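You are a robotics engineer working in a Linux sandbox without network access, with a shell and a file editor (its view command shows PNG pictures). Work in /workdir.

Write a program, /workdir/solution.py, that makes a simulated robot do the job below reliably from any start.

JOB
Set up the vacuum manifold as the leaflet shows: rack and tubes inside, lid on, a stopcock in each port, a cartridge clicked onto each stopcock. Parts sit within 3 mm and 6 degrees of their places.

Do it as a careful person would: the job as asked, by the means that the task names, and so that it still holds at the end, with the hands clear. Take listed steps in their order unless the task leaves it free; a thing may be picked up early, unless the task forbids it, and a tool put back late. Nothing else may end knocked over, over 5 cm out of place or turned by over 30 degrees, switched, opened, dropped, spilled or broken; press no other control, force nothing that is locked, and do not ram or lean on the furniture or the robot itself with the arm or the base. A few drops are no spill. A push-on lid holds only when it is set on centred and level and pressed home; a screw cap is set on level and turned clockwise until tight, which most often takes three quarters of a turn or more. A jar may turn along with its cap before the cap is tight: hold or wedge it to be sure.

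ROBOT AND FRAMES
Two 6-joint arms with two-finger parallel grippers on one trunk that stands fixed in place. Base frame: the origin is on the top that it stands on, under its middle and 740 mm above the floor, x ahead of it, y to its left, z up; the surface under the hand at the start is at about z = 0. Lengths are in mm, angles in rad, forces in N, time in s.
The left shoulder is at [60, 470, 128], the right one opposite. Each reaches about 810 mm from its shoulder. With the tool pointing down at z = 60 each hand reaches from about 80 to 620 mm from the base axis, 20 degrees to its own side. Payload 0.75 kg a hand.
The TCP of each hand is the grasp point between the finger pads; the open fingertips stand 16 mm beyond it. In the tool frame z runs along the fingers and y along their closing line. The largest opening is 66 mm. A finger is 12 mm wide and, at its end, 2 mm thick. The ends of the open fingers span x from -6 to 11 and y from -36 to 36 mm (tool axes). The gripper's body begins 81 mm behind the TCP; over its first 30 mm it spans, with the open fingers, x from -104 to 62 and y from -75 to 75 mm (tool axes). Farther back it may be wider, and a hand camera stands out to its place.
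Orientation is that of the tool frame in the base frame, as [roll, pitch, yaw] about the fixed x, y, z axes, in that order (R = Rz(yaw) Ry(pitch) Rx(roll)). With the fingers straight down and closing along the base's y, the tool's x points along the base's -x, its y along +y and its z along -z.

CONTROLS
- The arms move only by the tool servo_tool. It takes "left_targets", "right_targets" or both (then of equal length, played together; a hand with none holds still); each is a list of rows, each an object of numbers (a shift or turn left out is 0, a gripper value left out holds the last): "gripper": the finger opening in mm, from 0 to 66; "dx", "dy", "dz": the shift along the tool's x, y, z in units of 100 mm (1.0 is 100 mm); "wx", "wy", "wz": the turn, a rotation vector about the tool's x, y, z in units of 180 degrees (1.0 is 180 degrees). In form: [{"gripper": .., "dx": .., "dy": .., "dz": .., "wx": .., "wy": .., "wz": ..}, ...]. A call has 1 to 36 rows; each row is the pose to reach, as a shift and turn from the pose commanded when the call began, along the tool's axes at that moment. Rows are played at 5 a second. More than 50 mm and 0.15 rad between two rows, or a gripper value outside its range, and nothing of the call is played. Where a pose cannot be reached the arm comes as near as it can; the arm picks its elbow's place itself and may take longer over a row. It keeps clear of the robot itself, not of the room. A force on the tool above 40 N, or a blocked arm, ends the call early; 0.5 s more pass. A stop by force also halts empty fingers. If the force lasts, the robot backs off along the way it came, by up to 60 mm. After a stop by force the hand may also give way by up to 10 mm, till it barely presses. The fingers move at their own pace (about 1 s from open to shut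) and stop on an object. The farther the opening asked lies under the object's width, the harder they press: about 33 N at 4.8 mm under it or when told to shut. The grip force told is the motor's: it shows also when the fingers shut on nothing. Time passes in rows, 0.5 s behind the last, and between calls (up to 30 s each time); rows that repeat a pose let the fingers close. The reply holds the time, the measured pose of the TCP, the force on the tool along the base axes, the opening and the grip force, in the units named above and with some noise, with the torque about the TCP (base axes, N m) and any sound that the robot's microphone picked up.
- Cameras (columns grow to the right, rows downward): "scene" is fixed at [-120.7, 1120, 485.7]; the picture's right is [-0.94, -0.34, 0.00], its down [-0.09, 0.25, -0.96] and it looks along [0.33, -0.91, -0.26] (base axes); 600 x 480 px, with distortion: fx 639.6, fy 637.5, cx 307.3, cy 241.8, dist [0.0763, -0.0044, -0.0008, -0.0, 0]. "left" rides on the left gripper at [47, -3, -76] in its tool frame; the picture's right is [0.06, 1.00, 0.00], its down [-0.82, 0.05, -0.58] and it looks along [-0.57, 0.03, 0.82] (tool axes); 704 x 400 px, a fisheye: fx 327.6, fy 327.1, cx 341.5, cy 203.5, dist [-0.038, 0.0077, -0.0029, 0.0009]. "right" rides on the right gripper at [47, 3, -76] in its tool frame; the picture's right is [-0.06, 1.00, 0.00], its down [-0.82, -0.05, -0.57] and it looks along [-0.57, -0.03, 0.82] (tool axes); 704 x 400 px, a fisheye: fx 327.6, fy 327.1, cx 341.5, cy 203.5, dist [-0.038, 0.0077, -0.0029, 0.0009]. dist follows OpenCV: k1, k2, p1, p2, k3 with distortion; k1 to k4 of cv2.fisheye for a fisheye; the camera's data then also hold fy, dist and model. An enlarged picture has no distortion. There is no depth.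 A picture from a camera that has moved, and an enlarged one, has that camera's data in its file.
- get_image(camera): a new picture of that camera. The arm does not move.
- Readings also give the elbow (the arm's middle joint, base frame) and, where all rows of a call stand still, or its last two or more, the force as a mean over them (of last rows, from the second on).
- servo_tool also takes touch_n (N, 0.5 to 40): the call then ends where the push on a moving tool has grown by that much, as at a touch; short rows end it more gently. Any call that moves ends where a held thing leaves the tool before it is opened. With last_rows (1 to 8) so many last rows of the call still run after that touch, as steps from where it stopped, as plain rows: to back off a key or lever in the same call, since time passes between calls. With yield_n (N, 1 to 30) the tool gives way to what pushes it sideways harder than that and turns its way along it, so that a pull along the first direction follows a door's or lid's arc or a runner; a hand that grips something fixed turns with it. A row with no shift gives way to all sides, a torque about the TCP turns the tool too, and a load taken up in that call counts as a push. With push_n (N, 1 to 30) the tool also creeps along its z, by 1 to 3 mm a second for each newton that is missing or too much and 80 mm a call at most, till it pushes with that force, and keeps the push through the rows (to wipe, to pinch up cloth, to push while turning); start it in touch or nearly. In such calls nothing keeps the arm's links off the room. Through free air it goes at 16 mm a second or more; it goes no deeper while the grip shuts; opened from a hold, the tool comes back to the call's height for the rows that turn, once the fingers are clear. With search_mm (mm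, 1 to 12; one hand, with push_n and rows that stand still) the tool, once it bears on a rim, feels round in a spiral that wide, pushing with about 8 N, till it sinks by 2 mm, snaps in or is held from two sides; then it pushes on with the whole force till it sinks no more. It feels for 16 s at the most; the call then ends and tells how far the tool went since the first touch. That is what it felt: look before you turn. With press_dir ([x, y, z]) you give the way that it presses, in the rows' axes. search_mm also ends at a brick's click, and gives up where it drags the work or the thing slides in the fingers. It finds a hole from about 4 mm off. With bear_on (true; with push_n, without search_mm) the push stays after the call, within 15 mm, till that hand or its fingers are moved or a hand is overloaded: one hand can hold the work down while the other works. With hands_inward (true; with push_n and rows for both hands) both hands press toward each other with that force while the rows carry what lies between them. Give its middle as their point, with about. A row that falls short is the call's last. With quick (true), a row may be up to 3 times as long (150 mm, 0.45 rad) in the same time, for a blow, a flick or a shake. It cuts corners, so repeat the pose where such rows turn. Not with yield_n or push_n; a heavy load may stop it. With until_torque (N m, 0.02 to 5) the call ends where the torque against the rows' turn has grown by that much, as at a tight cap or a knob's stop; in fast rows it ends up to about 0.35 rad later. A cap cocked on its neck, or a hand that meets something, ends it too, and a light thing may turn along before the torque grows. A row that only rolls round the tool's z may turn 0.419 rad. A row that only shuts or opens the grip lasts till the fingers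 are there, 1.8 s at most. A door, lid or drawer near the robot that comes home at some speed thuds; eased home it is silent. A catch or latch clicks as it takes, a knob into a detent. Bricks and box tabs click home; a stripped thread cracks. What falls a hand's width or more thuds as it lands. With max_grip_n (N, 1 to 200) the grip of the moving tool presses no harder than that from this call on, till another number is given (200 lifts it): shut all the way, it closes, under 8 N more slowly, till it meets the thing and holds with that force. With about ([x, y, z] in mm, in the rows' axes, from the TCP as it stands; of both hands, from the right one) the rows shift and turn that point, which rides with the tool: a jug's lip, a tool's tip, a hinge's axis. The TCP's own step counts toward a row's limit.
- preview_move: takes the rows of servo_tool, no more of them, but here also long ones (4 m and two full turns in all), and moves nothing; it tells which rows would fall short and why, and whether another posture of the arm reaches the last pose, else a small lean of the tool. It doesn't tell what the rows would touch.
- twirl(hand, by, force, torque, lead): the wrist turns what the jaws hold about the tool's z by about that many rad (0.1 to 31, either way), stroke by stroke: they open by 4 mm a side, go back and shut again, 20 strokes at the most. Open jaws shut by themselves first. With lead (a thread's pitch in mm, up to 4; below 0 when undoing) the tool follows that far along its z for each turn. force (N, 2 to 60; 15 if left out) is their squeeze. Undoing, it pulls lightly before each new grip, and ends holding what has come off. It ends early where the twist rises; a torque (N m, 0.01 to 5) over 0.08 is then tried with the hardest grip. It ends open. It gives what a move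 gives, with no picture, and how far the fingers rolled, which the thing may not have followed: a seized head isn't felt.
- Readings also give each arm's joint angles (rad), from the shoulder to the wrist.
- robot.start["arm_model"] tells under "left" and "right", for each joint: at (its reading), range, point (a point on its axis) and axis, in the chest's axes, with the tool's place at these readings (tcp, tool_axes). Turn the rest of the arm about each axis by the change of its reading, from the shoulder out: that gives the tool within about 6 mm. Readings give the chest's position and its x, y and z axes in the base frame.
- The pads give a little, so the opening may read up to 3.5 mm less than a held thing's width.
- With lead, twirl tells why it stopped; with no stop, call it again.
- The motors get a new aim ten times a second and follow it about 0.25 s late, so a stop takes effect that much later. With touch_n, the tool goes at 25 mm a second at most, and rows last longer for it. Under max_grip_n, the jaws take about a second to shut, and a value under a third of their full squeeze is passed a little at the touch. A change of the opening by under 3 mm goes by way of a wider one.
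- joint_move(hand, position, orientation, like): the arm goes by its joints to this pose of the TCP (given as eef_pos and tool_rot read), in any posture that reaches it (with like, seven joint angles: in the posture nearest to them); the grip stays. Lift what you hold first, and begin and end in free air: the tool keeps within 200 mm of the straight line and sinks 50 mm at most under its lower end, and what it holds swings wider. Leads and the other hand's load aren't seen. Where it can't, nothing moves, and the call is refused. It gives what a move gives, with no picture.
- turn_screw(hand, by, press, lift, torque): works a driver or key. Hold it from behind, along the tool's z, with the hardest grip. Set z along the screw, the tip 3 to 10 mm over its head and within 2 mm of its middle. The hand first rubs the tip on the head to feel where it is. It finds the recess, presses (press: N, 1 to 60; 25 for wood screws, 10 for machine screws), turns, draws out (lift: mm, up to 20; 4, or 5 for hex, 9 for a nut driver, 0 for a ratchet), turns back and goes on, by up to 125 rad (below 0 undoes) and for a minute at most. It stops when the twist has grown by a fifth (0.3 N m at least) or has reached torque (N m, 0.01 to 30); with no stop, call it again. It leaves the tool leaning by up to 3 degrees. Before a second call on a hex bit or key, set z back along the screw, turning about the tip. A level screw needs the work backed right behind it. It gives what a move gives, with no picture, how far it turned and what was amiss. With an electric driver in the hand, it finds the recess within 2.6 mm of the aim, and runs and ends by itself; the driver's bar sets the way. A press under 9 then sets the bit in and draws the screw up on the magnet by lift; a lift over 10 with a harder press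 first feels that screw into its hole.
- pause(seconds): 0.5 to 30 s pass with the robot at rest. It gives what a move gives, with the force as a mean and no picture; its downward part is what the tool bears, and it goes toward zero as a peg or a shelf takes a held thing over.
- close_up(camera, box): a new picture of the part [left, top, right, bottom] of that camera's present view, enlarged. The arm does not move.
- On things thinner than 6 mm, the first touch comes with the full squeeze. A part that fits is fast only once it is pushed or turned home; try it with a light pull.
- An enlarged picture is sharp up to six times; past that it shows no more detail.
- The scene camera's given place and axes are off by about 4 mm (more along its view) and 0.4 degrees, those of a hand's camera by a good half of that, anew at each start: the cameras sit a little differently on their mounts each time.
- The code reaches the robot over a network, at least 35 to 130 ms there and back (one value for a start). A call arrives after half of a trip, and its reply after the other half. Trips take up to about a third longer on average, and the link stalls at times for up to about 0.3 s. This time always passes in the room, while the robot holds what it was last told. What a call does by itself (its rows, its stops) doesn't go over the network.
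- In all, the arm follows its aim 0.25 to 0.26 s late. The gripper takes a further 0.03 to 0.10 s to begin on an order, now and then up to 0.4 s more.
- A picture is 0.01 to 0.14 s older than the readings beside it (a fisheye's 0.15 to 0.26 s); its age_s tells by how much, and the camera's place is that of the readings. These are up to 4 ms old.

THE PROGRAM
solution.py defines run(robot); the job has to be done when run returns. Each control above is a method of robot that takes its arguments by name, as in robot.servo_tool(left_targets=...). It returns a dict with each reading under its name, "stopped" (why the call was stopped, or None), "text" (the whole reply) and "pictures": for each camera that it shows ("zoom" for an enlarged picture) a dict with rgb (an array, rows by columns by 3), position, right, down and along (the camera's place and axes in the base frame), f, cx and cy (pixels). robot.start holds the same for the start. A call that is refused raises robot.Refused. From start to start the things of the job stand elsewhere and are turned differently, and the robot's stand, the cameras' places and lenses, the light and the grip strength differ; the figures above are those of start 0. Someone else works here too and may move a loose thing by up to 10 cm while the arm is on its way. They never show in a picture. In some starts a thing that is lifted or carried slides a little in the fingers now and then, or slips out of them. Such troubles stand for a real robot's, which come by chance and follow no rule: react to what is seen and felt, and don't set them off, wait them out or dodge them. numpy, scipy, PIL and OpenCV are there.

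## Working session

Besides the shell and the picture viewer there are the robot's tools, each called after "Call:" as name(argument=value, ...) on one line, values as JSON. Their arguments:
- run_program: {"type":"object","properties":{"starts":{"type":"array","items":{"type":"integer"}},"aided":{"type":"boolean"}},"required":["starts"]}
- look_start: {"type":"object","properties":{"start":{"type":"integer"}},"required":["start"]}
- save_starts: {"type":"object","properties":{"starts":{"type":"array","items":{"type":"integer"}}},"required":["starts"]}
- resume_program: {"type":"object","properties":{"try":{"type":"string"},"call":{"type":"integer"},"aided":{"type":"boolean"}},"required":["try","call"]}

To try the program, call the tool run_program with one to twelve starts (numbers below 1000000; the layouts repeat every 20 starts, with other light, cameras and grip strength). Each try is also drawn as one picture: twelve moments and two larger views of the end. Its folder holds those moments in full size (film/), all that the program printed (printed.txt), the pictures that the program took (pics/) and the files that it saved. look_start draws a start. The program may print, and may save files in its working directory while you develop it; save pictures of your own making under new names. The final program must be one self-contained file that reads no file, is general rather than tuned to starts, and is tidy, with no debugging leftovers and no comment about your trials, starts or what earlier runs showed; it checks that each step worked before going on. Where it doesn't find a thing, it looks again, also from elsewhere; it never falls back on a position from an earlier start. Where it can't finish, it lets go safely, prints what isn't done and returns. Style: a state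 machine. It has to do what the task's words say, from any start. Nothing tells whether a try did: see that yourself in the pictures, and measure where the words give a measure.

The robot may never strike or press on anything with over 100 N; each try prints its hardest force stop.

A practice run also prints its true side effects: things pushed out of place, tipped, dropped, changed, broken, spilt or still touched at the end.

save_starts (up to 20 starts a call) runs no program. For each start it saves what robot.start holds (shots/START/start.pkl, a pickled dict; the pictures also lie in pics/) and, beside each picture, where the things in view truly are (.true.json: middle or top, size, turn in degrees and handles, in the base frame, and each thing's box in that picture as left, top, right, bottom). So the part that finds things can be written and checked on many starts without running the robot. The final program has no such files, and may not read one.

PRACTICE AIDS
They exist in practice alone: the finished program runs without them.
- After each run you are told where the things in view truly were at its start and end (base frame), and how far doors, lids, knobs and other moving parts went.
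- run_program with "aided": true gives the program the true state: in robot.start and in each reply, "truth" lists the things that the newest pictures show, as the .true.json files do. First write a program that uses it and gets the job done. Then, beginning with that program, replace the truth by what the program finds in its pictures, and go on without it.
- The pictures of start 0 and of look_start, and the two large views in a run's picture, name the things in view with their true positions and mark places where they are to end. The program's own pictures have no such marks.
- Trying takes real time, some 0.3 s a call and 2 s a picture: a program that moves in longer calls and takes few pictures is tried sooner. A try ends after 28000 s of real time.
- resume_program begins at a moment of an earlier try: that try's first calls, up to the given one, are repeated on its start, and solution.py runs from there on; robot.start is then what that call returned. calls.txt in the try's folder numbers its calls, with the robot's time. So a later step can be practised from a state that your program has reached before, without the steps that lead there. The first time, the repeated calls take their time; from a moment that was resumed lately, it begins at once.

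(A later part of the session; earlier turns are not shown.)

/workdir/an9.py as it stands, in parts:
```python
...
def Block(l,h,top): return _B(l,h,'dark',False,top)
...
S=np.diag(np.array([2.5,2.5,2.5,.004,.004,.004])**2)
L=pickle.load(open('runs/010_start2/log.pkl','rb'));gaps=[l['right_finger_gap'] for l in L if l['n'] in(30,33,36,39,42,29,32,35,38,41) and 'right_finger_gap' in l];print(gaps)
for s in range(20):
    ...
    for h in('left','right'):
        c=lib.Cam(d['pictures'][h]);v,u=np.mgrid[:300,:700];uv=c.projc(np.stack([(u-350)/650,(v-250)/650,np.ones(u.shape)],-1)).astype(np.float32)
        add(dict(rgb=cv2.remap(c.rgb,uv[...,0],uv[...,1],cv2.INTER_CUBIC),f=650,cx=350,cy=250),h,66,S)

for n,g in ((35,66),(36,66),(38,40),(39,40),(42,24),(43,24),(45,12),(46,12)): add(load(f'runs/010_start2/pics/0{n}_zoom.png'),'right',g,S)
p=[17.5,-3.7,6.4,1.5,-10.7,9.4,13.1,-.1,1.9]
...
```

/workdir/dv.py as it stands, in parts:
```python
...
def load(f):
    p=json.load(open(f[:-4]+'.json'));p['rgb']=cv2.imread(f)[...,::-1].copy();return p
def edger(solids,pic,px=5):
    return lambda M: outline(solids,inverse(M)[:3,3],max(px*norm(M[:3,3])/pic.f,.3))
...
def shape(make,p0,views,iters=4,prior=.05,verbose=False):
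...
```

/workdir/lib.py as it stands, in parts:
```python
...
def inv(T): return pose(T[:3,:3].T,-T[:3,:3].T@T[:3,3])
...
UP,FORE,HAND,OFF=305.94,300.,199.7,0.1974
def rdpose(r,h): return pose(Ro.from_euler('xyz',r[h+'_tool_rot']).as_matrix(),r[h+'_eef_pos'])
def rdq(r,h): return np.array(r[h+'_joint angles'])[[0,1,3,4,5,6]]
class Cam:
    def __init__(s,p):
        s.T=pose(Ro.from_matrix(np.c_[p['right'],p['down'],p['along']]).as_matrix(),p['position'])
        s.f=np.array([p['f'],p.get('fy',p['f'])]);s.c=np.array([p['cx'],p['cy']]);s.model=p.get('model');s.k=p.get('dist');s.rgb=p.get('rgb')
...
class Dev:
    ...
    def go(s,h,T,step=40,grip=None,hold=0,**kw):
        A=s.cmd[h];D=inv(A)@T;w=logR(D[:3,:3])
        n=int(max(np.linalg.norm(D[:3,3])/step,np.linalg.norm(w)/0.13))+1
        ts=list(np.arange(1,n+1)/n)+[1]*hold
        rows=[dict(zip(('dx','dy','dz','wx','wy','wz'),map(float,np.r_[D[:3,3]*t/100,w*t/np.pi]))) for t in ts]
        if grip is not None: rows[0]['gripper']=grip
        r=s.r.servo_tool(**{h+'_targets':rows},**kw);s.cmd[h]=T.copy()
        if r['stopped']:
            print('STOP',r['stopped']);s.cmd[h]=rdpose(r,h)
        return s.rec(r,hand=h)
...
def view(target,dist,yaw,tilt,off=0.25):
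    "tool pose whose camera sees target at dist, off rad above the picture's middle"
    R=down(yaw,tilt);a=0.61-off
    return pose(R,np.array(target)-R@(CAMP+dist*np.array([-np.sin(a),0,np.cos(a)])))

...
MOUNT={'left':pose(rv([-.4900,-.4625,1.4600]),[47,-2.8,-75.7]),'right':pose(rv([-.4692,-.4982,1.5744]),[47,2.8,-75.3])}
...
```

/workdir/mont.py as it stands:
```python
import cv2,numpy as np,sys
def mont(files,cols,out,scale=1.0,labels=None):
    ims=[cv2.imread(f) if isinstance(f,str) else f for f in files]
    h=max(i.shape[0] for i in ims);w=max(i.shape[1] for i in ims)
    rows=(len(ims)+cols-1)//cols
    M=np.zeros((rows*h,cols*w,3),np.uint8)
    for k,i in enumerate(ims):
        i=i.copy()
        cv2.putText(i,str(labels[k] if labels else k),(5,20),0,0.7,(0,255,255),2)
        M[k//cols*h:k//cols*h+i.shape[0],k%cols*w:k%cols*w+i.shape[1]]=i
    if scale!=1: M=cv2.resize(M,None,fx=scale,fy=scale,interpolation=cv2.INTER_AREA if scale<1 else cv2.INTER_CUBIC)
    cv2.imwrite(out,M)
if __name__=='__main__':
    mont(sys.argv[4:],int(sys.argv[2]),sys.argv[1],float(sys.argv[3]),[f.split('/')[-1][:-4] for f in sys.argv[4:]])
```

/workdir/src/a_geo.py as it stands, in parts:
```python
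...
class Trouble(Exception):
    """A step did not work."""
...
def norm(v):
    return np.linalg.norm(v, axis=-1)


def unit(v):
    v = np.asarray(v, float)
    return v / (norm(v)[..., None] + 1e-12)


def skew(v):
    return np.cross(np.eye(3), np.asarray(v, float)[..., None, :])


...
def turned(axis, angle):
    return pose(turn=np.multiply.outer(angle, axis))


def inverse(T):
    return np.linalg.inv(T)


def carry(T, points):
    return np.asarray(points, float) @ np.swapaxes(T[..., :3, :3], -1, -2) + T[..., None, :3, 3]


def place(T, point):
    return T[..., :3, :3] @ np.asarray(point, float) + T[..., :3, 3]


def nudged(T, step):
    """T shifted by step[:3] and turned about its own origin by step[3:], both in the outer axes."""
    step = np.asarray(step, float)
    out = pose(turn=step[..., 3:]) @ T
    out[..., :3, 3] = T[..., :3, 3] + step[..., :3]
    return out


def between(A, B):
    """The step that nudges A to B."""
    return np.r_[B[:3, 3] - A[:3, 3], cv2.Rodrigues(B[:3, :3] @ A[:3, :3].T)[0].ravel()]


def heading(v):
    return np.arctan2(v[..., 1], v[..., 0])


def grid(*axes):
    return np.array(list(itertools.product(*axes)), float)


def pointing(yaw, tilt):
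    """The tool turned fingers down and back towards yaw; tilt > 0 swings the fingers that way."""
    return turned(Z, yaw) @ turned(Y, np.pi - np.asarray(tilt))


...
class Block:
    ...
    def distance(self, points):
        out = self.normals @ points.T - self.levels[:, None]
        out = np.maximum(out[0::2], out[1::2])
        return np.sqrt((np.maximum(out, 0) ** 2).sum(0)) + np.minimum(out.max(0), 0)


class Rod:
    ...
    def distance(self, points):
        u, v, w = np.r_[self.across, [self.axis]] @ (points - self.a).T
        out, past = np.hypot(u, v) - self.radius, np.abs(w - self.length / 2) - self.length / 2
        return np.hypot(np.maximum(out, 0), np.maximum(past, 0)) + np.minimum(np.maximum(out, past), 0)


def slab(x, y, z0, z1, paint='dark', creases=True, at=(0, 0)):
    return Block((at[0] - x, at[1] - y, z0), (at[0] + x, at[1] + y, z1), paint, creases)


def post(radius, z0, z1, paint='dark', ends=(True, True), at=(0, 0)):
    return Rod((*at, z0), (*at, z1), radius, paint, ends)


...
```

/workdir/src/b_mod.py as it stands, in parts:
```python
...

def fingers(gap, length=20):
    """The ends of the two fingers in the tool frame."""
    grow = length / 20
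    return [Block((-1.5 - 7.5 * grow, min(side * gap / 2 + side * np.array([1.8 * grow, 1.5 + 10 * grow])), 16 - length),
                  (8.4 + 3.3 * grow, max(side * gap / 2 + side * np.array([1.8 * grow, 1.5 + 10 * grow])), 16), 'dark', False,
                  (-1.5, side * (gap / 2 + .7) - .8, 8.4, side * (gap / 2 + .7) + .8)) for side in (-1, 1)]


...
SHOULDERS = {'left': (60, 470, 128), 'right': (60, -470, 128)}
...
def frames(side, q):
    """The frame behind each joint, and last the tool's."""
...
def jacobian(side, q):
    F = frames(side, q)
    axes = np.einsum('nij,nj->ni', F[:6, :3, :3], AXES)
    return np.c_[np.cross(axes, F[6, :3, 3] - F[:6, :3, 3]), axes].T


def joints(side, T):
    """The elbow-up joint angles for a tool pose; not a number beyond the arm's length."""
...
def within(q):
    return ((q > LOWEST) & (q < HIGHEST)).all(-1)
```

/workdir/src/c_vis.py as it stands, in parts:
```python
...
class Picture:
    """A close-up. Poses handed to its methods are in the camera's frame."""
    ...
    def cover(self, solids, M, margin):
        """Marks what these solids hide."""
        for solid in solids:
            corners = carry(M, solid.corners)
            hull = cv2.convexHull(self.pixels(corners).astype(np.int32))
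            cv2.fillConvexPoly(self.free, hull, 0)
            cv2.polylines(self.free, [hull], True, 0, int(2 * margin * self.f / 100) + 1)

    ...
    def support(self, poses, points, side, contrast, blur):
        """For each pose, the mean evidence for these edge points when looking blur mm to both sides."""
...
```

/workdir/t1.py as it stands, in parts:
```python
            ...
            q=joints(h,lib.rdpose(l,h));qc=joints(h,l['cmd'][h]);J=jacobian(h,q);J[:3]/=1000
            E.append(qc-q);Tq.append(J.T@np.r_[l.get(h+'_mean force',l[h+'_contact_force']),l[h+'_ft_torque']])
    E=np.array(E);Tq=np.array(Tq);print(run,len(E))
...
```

View /workdir/v/a.png

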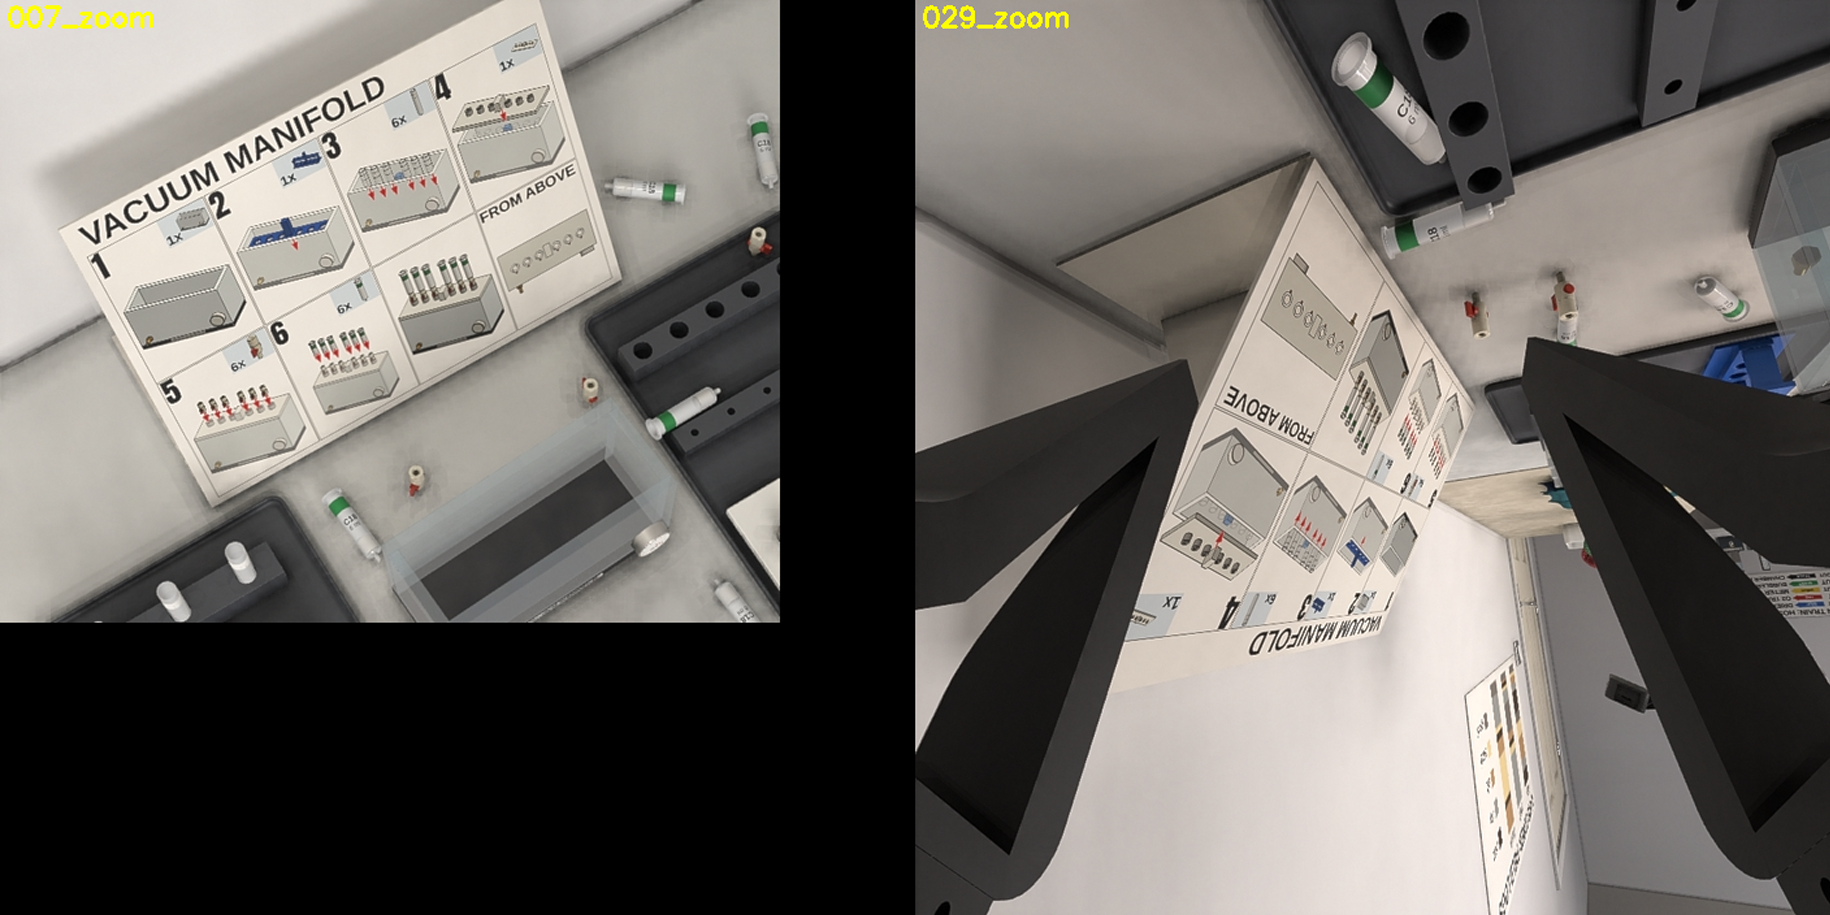

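```bash
cd /workdir; cat > src/d_filter.py <<'EOF'


# ---------------------------------------------------------------- the filter

def spread(shift, degrees):
    """The covariance of a step."""
    return np.diag(np.r_[np.broadcast_to(shift, 3), np.broadcast_to(degrees, 3) * DEG] ** 2)


def lever(arm):
    """Maps a body's step at one point to its step at another, arm away."""
    return np.eye(6) - np.kron([[0, 1], [0, 0]], skew(arm))


def twice(T):
    return np.kron(np.eye(2), T[:3, :3])


class Node:
    """A pose on a parent's (or on the table), with six uncertain numbers in the filter."""

    def __init__(self, world, parent, local, doubt):
        self.world, self.parent, self.local = world, parent, local
        self.rows = slice(len(world.P), len(world.P) + 6)
        world.P = np.pad(world.P, (0, 6))
        world.nodes.append(self)
        self.blur(doubt)

    @property
    def pose(self):
        return self.parent.pose @ self.local if self.parent else self.local

    def slope(self):
        """How the filter's numbers nudge this pose."""
        J, above = np.zeros((6, len(self.world.P))), np.eye(4)
        if self.parent:
            above = self.parent.pose
            J = lever(above[:3, :3] @ self.local[:3, 3]) @ self.parent.slope()
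        J[:, self.rows] += twice(above)
        return J

    def seen_from(self, frame):
        """This pose in another node's frame, and its slope."""
        if frame is None:
            return self.pose, self.slope()
        A, B = frame.pose, self.pose
        return inverse(A) @ B, twice(A).T @ (self.slope() - lever(B[:3, 3] - A[:3, 3]) @ frame.slope())

    def expected(self, frame):
        M, J = self.seen_from(frame)
        return M, J @ self.world.P @ J.T

    def correct(self, step):
        self.local = nudged(self.local, step)

    def blur(self, doubt):
        self.world.P[self.rows, self.rows] += doubt

    def attach(self, parent, doubt):
        """From now on it rides on that parent."""
        self.local, J = self.seen_from(parent)
        self.parent, P = parent, self.world.P
        P[self.rows] = J @ P
        P[:, self.rows] = P @ J.T
        self.blur(doubt)

    def reset(self, parent, local, doubt):
        self.parent, self.local = parent, local
        self.world.P[self.rows], self.world.P[:, self.rows] = 0, 0
        self.blur(doubt)

    def observe(self, frame, M, H, pull=0, floor=0):
        """Takes in that this pose is M in that frame, with information H; floor is what no measure resolves."""
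        P, applied = self.world.P, np.zeros(len(self.world.P))
        for _ in range(2):
            now, J = self.seen_from(frame)
            gain = P @ J.T @ np.linalg.inv(np.eye(6) + H @ (J @ P @ J.T + floor))
            total = gain @ (H @ (between(now, M) + J @ applied) + pull)
            for node in self.world.nodes:
                node.correct((total - applied)[node.rows])
            applied = total
        P -= gain @ H @ J @ P
        P[:] = (P + P.T) / 2


class Thing(Node):
    def __init__(self, world, kind, parent, local, doubt):
        super().__init__(world, parent, local, doubt)
        self.kind, self.solids, self.seat = kind, SHAPES[kind], None
        corners = np.concatenate([solid.corners for solid in self.solids])
        self.box = Block(corners.min(0), corners.max(0))
        self.size = np.ptp(corners, axis=0).max()

    @property
    def middle(self):
        return place(self.pose, self.box.corners.mean(0))
EOF
cat > src/e_arm.py <<'EOF'


# ---------------------------------------------------------------- an arm with its camera

SLACK = np.array([2.5, 8, 10, 3.5, 2.5, 2]) / 1000  # friction: how far each joint trails its command
STIFFNESS = np.array([43, 265, 227, 10, 37, 10.4]) * 1000  # N mm / rad
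OPEN = 66


def dense(side, path, shift, turn):
    """The joint path with its steps cut up so that none moves the tool by more than that."""
    out = [path[0]]
    for a, b in zip(path, path[1:]):
        T = frames(side, np.linspace(a, b, 9))[6]
        size = max(np.max(norm(between(A, B).reshape(2, 3)) / (shift, turn)) for A, B in zip(T, T[1:]))
        out += list(np.linspace(a, b, int(8.3 * size) + 2)[1:])
    return np.array(out)


def camera_pose(data):
    T = pose(data['position'])
    u, _, v = np.linalg.svd(np.c_[data['right'], data['down'], data['along']])
    T[:3, :3] = u @ v
    return T


class Arm(Node):
    """Its numbers in the filter are the errors of the six joint readings."""

    def __init__(self, world, robot, side):
        super().__init__(world, None, np.zeros(6), np.diag((np.array([.7, .7, .7, 1.3, .7, 2.7]) * DEG) ** 2))
        self.robot, self.side, self.held = robot, side, None
        self.note(robot.start)
        self.optics = {key: robot.start['pictures'][side][key] for key in ('f', 'fy', 'cx', 'cy', 'dist')}
        self.extent = np.array(robot.start['pictures'][side]['rgb'].shape[1::-1])
        self.mount = inverse(frames(side, self.reading)[6]) @ camera_pose(robot.start['pictures'][side])
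        self.lens = Node(world, self, self.mount, spread(2.5, .3))
        self.command, self.sag = self.reading, np.array([0, -9.5, -12, 0, -2, 0]) / 1000

    @property
    def q(self):
        return self.reading + self.local

    @property
    def pose(self):
        return frames(self.side, self.q)[6]

    def slope(self):
        J = np.zeros((6, len(self.world.P)))
        J[:, self.rows] = jacobian(self.side, self.q)
        return J

    def correct(self, step):
        self.local = self.local + step

    def note(self, reply):
        roll, pitch, yaw = reply[self.side + '_tool_rot']
        self.reading = joints(self.side, pose(reply[self.side + '_eef_pos'], yaw * Z) @ turned(Y, pitch) @ turned(X, roll))
        self.gap, self.force = reply[self.side + '_finger_gap'], np.array(reply[self.side + '_contact_force'])

    def wake(self):
        """Commands the pose that the arm is in, so that the command is known from here on."""
        T = frames(self.side, self.reading + self.sag)[6]
        angles = heading(T[2, [2, 1]]), -np.arcsin(T[2, 0]), heading(T[:2, 0])
        self.command = self.reading + self.sag
        self.note(self.robot.joint_move(hand=self.side, position=T[:3, 3].tolist(), orientation=[float(a) for a in angles]))

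    def play(self, commands, gap=None, pace=1., **options):
        """Runs through these joint commands; a stop is Trouble."""
        commands = dense(self.side, [self.command, *commands], 45 * pace, .14 * pace)[1:]
        for chunk in np.array_split(commands, -(-len(commands) // 36)):
            poses = inverse(frames(self.side, self.command)[6]) @ frames(self.side, chunk)[6]
            steps = [between(np.eye(4), T) / np.repeat([100, np.pi], 3) for T in poses]
            rows = [dict(zip(('dx', 'dy', 'dz', 'wx', 'wy', 'wz'), step.tolist())) for step in steps]
            if gap is not None:
                rows[0]['gripper'] = float(gap)
            reply = self.robot.servo_tool(**{self.side + '_targets': rows}, **options)
            self.note(reply)
            self.command = self.reading if reply['stopped'] else chunk[-1]
            if reply['stopped']:
                raise Trouble(f"the {self.side} arm stopped: {reply['stopped']}")

    def follow(self, path, gap=None, pace=1., free=True):
        """Takes the true joints along the path, each command leading its joint by the slack."""
        path = np.array([self.q, *path]) - self.local
        self.blur(np.diag(np.abs(np.diff(path, axis=0)).sum(0) * 1e-3 ** 2))
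        ways = np.clip(np.diff(path, axis=0) / 3e-4, -1, 1)
        commands = [q + self.sag + SLACK * way for a, b, way in zip(path, path[1:], ways) for q in (a, b)]
        self.play(commands + [commands[-1]] * 2 + [path[-1] + self.sag], gap, pace)
        if free:
            self.sag = self.sag + .6 * np.abs(ways[-1]) * (path[-1] - self.reading)

    def fisheye(self, points):
        """Where points in the camera's frame show in its whole picture."""
        angle = np.arctan2(norm(points[..., :2]), points[..., 2])
        angle = angle * np.polyval(np.r_[self.optics['dist'][::-1], 1], angle ** 2)
        return (unit(points[..., :2]) * angle[..., None] * (self.optics['f'], self.optics['fy'])
                + (self.optics['cx'], self.optics['cy']))

    def close_up(self, points, margin=0.):
        """A picture round these points of the room."""
        at = self.fisheye(carry(inverse(self.lens.pose), points))
        low, high = np.clip(at.min(0) - margin, 0, self.extent), np.clip(at.max(0) + margin, 0, self.extent)
        half = np.clip((high - low).max() / 2, 45, self.extent[1] / 2)
        middle = np.clip((low + high) / 2, half, self.extent - half)
        box = [int(edge) for edge in np.r_[middle - half, middle + half]]
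        return self.robot.close_up(camera=self.side, box=box)['pictures']['zoom']
EOF
python3 - <<'EOF'
import sys;sys.path.insert(0,'/workdir')
from dv import *
for f in ('runs/010_start2/pics/035_zoom.json','runs/010_start2/pics/036_zoom.json','runs/010_start2/pics/038_zoom.json','runs/010_start2/pics/049_zoom.json'): print(open(f).read())
L=pickle.load(open('runs/010_start2/log.pkl','rb'))
print([l.get('box') for l in L if l['n'] in (35,36,38,49)])
EOF
```

```text
{"position": [468.0, -464.7, 216.7], "right": [0.0637, 0.998, -0.0012], "down": [0.8282, -0.0523, 0.558], "along": [0.5568, -0.0365, -0.8299], "f": 572.4, "cx": 356.1, "cy": 307.9, "age_s": 0.184}
{"position": [468.1, -464.7, 216.7], "right": [0.0637, 0.998, -0.0012], "down": [0.8282, -0.0523, 0.5581], "along": [0.5568, -0.0365, -0.8299], "f": 583.1, "cx": 354.5, "cy": 418.0, "age_s": 0.181}
{"position": [468.2, -465.3, 216.7], "right": [0.063, 0.9981, -0.0009], "down": [0.8277, -0.0517, 0.5589], "along": [0.5577, -0.0359, -0.8293], "f": 572.4, "cx": 356.1, "cy": 307.9, "age_s": 0.174}
{"position": [469.6, -465.7, 216.5], "right": [0.0633, 0.998, -0.0027], "down": [0.8279, -0.0511, 0.5586], "along": [0.5574, -0.0376, -0.8294], "f": 2161.5, "cx": 355.8, "cy": 792.7, "age_s": 0.181}
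[None, [180, 60, 500, 380], None, [np.float64(163.06080898103806), 0, np.float64(512.6617308077596), np.float64(252.53580294082442)]]
```

```bash
cd /workdir; python3 - <<'EOF'
import re
s=open('src/b_mod.py').read()
a=s.index('def fingers');b=s.index('# ---------------------------------------------------------------- an arm')
s=s[:a]+'''def fingers(gap, length, base, tip):
    """Both fingers in the tool frame, from their sections (x0, y0, x1, y1) beyond the jaw's face."""
    def section(corners, side):
        y0, y1 = sorted(side * (gap / 2 + y) for y in corners[1::2])
        return corners[0], y0, corners[2], y1
    return [Block((*section(base, side)[:2], 16 - length), (*section(base, side)[2:], 16), 'dark', False, section(tip, side))
            for side in (-1, 1)]


def fingertips(gap):
    return fingers(gap, 20, (-9, 1.8, 11.7, 11.5), (-1.5, -.1, 8.4, 1.5))


def jaws(gap):
    """All of the hand that its camera has in view."""
    return fingers(gap, 62, (-26, 0, 22, 27), (-2, 0, 8.5, 2)) + [
        slab(25, 20, -66, -48, at=(0, side * (gap / 2 + 16))) for side in (-1, 1)]


'''+s[b:]
open('src/b_mod.py','w').write(s)
EOF
cat > t1.py <<'EOF'
from dv import *
out=[]
for n,g in ((35,66),(38,40),(42,24),(45,12),(57,66),(12,66)):
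    p=load(f'runs/010_start2/pics/0{n}_zoom.png' if n!=12 else 'runs/009_start2/pics/012_zoom.png');pic=Picture(p,None);h='left' if n==57 else 'right'
    M=inverse(lib.MOUNT[h]);S=spread(2.5,.3)
    if g==66:
        mv=nudged(M,np.c_[np.random.normal(0,2.5,(1500,3)),np.zeros((1500,3))]);E=edger(fingertips(g),pic);P,T,Sd,C=E(M)
        F=Fit(pic,E,mv[pic.support(mv,P,Sd,C,1).argmax()],M,S,(8,5,3));print(F.matched,between(M,F.M));M1=F.M
    pic.cover(jaws(g),M1,1)
    im=(255*(p['rgb'][...,::-1]/255)**.6).astype(np.uint8);im[pic.free==0,2]+=60;out.append(im)
mont(out,3,'v/a.png',.7)
EOF
python3 t1.py
```

```text
0.6330275229357798 [ 0.58  0.85  2.43 -0.    0.   -0.  ]
0.6902173913043478 [-1.73  1.28  3.26 -0.   -0.    0.  ]
0.5860215053763441 [ 0.57  0.88  2.36 -0.    0.   -0.  ]
```

View /workdir/v/a.png

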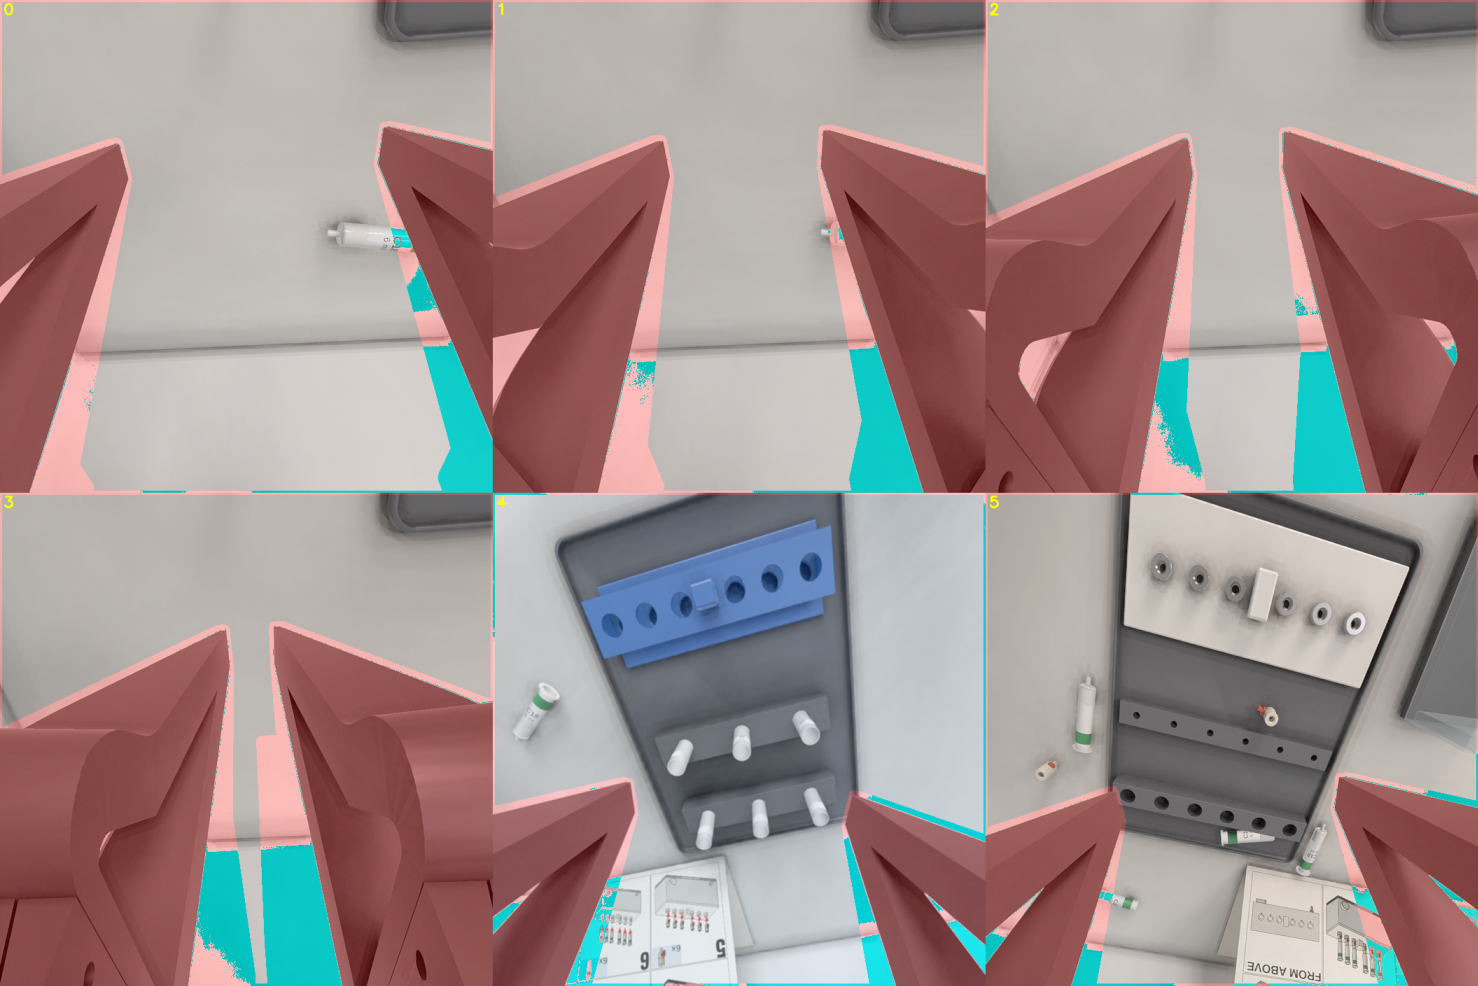

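```bash
cd /workdir; python3 - <<'EOF'
s=open('src/b_mod.py').read()
a=s.index('    return fingers(gap, 62');b=s.index('# ---------------------------------------------------------------- an arm')
s=s[:a]+'''    return fingers(gap, 62, (-26, 3.5, 22, 27), (-2, 0, 8.5, 2))


'''+s[b:]
open('src/b_mod.py','w').write(s)
EOF
cat > src/g_plan.py <<'EOF'


# ---------------------------------------------------------------- keeping clear

ROOM = [Block((-900, -900, -99), (999, 999, 0)), Block((-900, -900, 0), (999, -598, 2000)),
        Block((738, -900, 0), (999, 999, 2000)), post(50, 0, 115), Rod((-10, 0, 110), (-298, 0, 1000), 26),
        *(solid for x, y, _ in SHOULDERS.values() for solid in (
            post(112, 0, 22, at=(x, y)), post(72, 0, 170, at=(x, y)), slab(70, 60, 0, 80, at=(x - 120, y))))]
UNKNOWN = Block((170, -900, 0), (999, 999, 280))
ELSEWHERE = {'left': Block((-900, -900, 0), (999, -330, 2000)), 'right': Block((-900, 330, 0), (999, 999, 2000))}
LIMBS = ((1, Rod((0, 0, 0), (0, 0, 300), 30)), (2, Rod((0, 0, 0), (0, 0, 270), 20)))
BALLS = np.array([  # frame, x, y, z, radius
    *((6, 0, y, -85, 29) for y in (-54, -18, 18, 54)), (6, 47, 0, -78, 21), (6, -88, 0, -122, 29), (6, -55, 0, -125, 29),
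    (6, 0, 0, -130, 40), (6, 0, 0, -165, 38), (6, 0, 0, -200, 38), *((2, 0, 0, z, 34) for z in range(50, 300, 50)),
    (2, 0, 0, 0, 55), *((1, 0, 0, z, 32) for z in (150, 200, 250, 300))], float)


def finger_balls(gap):
    back = np.array([1, 4, 9, 15, 23, 33, 45, 60])
    radius = np.minimum(1 + .165 * back, 11)
    return np.array([(6, 2.5 + across * (6 + .36 * d - r), side * (gap / 2 + r), 16 - d, r)
                     for d, r in zip(back, radius) for across in (-1, 0, 1) for side in (-1, 1)])


def clearance(arm, q, gap, skip=(), load=None):
    """For each set of joint angles, the room round the arm and its load (30 at most)."""
    balls = np.r_[BALLS, finger_balls(gap)]
    if load:
        low, high = load.box.corners[[0, -1]]
        lattice = grid(*(np.linspace(a, b, int((b - a) / 25) + 2) for a, b in zip(low, high)))
        balls = np.r_[balls, [(6, *point, 0) for point in carry(load.local, lattice)]]
    F = frames(arm.side, q)
    points = np.concatenate([carry(F[i], balls[balls[:, 0] == i, 1:4]) for i in (6, 2, 1)], 1)
    radii = np.concatenate([balls[balls[:, 0] == i, 4] for i in (6, 2, 1)])
    room = np.full(points.shape[:2], 30.)
    for i, limb in LIMBS:
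        hand = carry(inverse(F[i]), points[:, :7]).reshape(-1, 3)
        room[:, :7] = np.minimum(room[:, :7], limb.distance(hand).reshape(-1, 7) - radii[:7] + 12)
    points, radii, room = points.reshape(-1, 3), np.tile(radii, len(q)), room.ravel()
    groups = [(np.eye(4), solid, [solid]) for solid in ROOM + [ELSEWHERE[arm.side]] + [UNKNOWN] * arm.world.blind]
    groups += [(inverse(thing.pose), thing.box, thing.solids) for thing in arm.world.things
               if thing not in skip and not isinstance(thing.parent, Arm)]
    for back, box, solids in groups:
        local = carry(back, points)
        near = np.flatnonzero(box.distance(local) - radii < room)
        for solid in solids if len(near) else ():
            if not (isinstance(solid, Rod) and solid.length < .1):
                room[near] = np.minimum(room[near], solid.distance(local[near]) - radii[near])
    return room.reshape(len(q), -1).min(1)


def route(arm, goal, gap):
    """A clear joint path to the goal, by way of places above or behind its ends."""
    def ways_out(q):
        T = frames(arm.side, q)[6]
        shifts = [up * Z - back * T[:3, 2] for up, back in ((50, 0), (120, 0), (200, 0), (0, 70), (90, 60), (0, 150))]
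        out = joints(arm.side, pose(shifts) @ T)
        raised = [np.r_[q[0], lean, elbow, q[3:]] for lean, elbow in ((-.3, 1.5), (-.1, .9), (q[1] - .4, q[2]))]
        return [q, *out[within(out)], *(r for r in raised if within(r))]

    ends = np.array([arm.q, goal])
    tips, rooms = frames(arm.side, ends)[6, :, :3, 3], clearance(arm, ends, gap, load=arm.held)
    starts, finishes = ways_out(ends[0]), ways_out(ends[1])
    stops = starts + finishes

    @lru_cache(None)
    def clear(i, j):
        q = dense(arm.side, [stops[i], stops[j]], 12, .1)
        away = norm(frames(arm.side, q)[6, :, None, :3, 3] - tips)
        return (clearance(arm, q, gap, load=arm.held) > np.minimum((rooms - 1 + .08 * away).min(1), 18)).all()

    def length(way):
        return sum(norm((stops[i] - stops[j]) * (2, 2, 2, 1, 1, .5)) + .1 * (i != j) for i, j in zip(way, way[1:]))

    last = len(starts)
    for way in sorted(((0, i, j, last) for i in range(last) for j in range(last, len(stops))), key=length):
        if all(i == j or clear(i, j) for i, j in (way[:2], way[2:], way[1:3])):
            return [stops[j] for i, j in zip(way, way[1:]) if i != j]
    return None


def viewpoints(arm, targets, distance, yaws, tilts, aside):
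    """Joint angles at which the camera has the targets that far away, and that far aside of the tool's z."""
    T = pointing(yaws, tilts)
    T[:, :3, 3] = targets - place(T, arm.mount[:3, 3] + distance * np.array([-np.sin(aside), 0, np.cos(aside)]))
    q = joints(arm.side, T)
    q = q[within(q)]
    return q[clearance(arm, q, OPEN, load=arm.held) > 20] if len(q) else q
EOF
cat > solution.py <<'EOF'
import sys; sys.path.insert(0,'/workdir')
from dv import *
class W: pass
def run(robot):
    w=W();w.P=np.zeros((0,0));w.nodes=[];w.things=[];w.blind=1;rng=np.random.default_rng(1)
    arms={s:Arm(w,robot,s) for s in SHOULDERS};log=[]
    for a in arms.values(): a.wake()
    def go(a,q):
        r=route(a,q,66)
        if r is None: print('no route');return False
        a.follow(r);log.append(dict(kind='go',side=a.side,err=a.q-q,sag=a.sag));return True
    def park(a): go(a,joints(a.side,pose((300,SHOULDERS[a.side][1],330))@pointing(0,0)))
    for a in arms.values(): park(a)
    t=time.time()
    for side,aims in(('left',[(330,270),(280,0),(560,30)]),('right',[(280,-30),(330,-300),(540,-250),(150,-200),(480,-480)])):
        a=arms[side]
        for aim in aims:
            n=300;tilts=rng.uniform(-50,0,n)*DEG
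            q=viewpoints(a,np.r_[aim,0]+rng.normal(0,20,(n,3))*[1,1,0],520,rng.uniform(-np.pi,np.pi,n),tilts,22*DEG)
            if not len(q): print('no view',aim);continue
            q=q[norm(q-a.q).argmin()]
            if go(a,q):
                a.robot.close_up(camera=side,box=[142,0,542,400]);log.append(dict(kind='pic',side=side,gap=a.gap))
        park(a)
    print('real',time.time()-t)
    # settling test
    a=arms['right'];w.blind=0;E=[]
    for k in range(8):
        T=pose((rng.uniform(250,420),rng.uniform(-400,-150),rng.uniform(200,260)))@pointing(rng.uniform(-1,2),rng.uniform(0,.5));q=joints('right',T);e=[]
        if not within(q): continue
        go(a,q)
        for i in range(4):
            e.append(between(a.pose,T));log.append(dict(kind='settle',err=a.q-q,sag=a.sag,e=e[-1]))
            if i<3: a.follow([q])
        T=pose((0,0,-15))@T;a.follow([joints('right',T)]);e.append(between(a.pose,T));log.append(dict(kind='down',err=a.q-joints('right',T),sag=a.sag,e=e[-1]))
        print(norm(np.array(e)[:,:3]))
    pickle.dump(log,open('log.pkl','wb'))
EOF
python3 -c "
from dv import *
d=pickle.load(open('shots/1/start.pkl','rb'))
class R: start=d
class W: pass
w=W();w.P=np.zeros((0,0));w.nodes=[];w.things=[];w.blind=1
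for s in SHOULDERS:
    a=Arm(w,R,s);t=time.time();print(a.q,route(a,joints(a.side,pose((300,SHOULDERS[a.side][1],330))@pointing(0,0)),66),time.time()-t)
    rng=np.random.default_rng(1)
    for aim in [(330,270),(280,0),(560,30),(330,-300),(540,-250),(150,-200),(480,-480)]:
        n=300;t=time.time();q=viewpoints(a,np.r_[aim,0]+rng.normal(0,20,(n,3))*[1,1,0],520,rng.uniform(-np.pi,np.pi,n),rng.uniform(-50,0,n)*DEG,22*DEG);print(aim,len(q),time.time()-t)
"
```

```text
[-1.1   0.63  0.53  0.    2.   -1.09] [array([ 0.  , -0.34,  1.57,  0.  ,  1.91,  0.  ])] 0.04742169380187988
(330, 270) 56 0.02083110809326172
(280, 0) 31 0.018157243728637695
(560, 30) 4 0.011593341827392578
(330, -300) 0 0.004189014434814453
(540, -250) 0 0.004057407379150391
(150, -200) 10 0.013206958770751953
(480, -480) 0 0.0042340755462646484
[ 0.65 -0.11  1.37 -0.    1.89  0.65] [array([ 0.  , -0.34,  1.57,  0.  ,  1.91,  0.  ])] 0.04215288162231445
(330, 270) 3 0.011313676834106445
(280, 0) 29 0.01594853401184082
(560, 30) 11 0.01336050033569336
(330, -300) 33 0.01956343650817871
(540, -250) 19 0.014976263046264648
(150, -200) 25 0.017970800399780273
(480, -480) 25 0.017134428024291992
```

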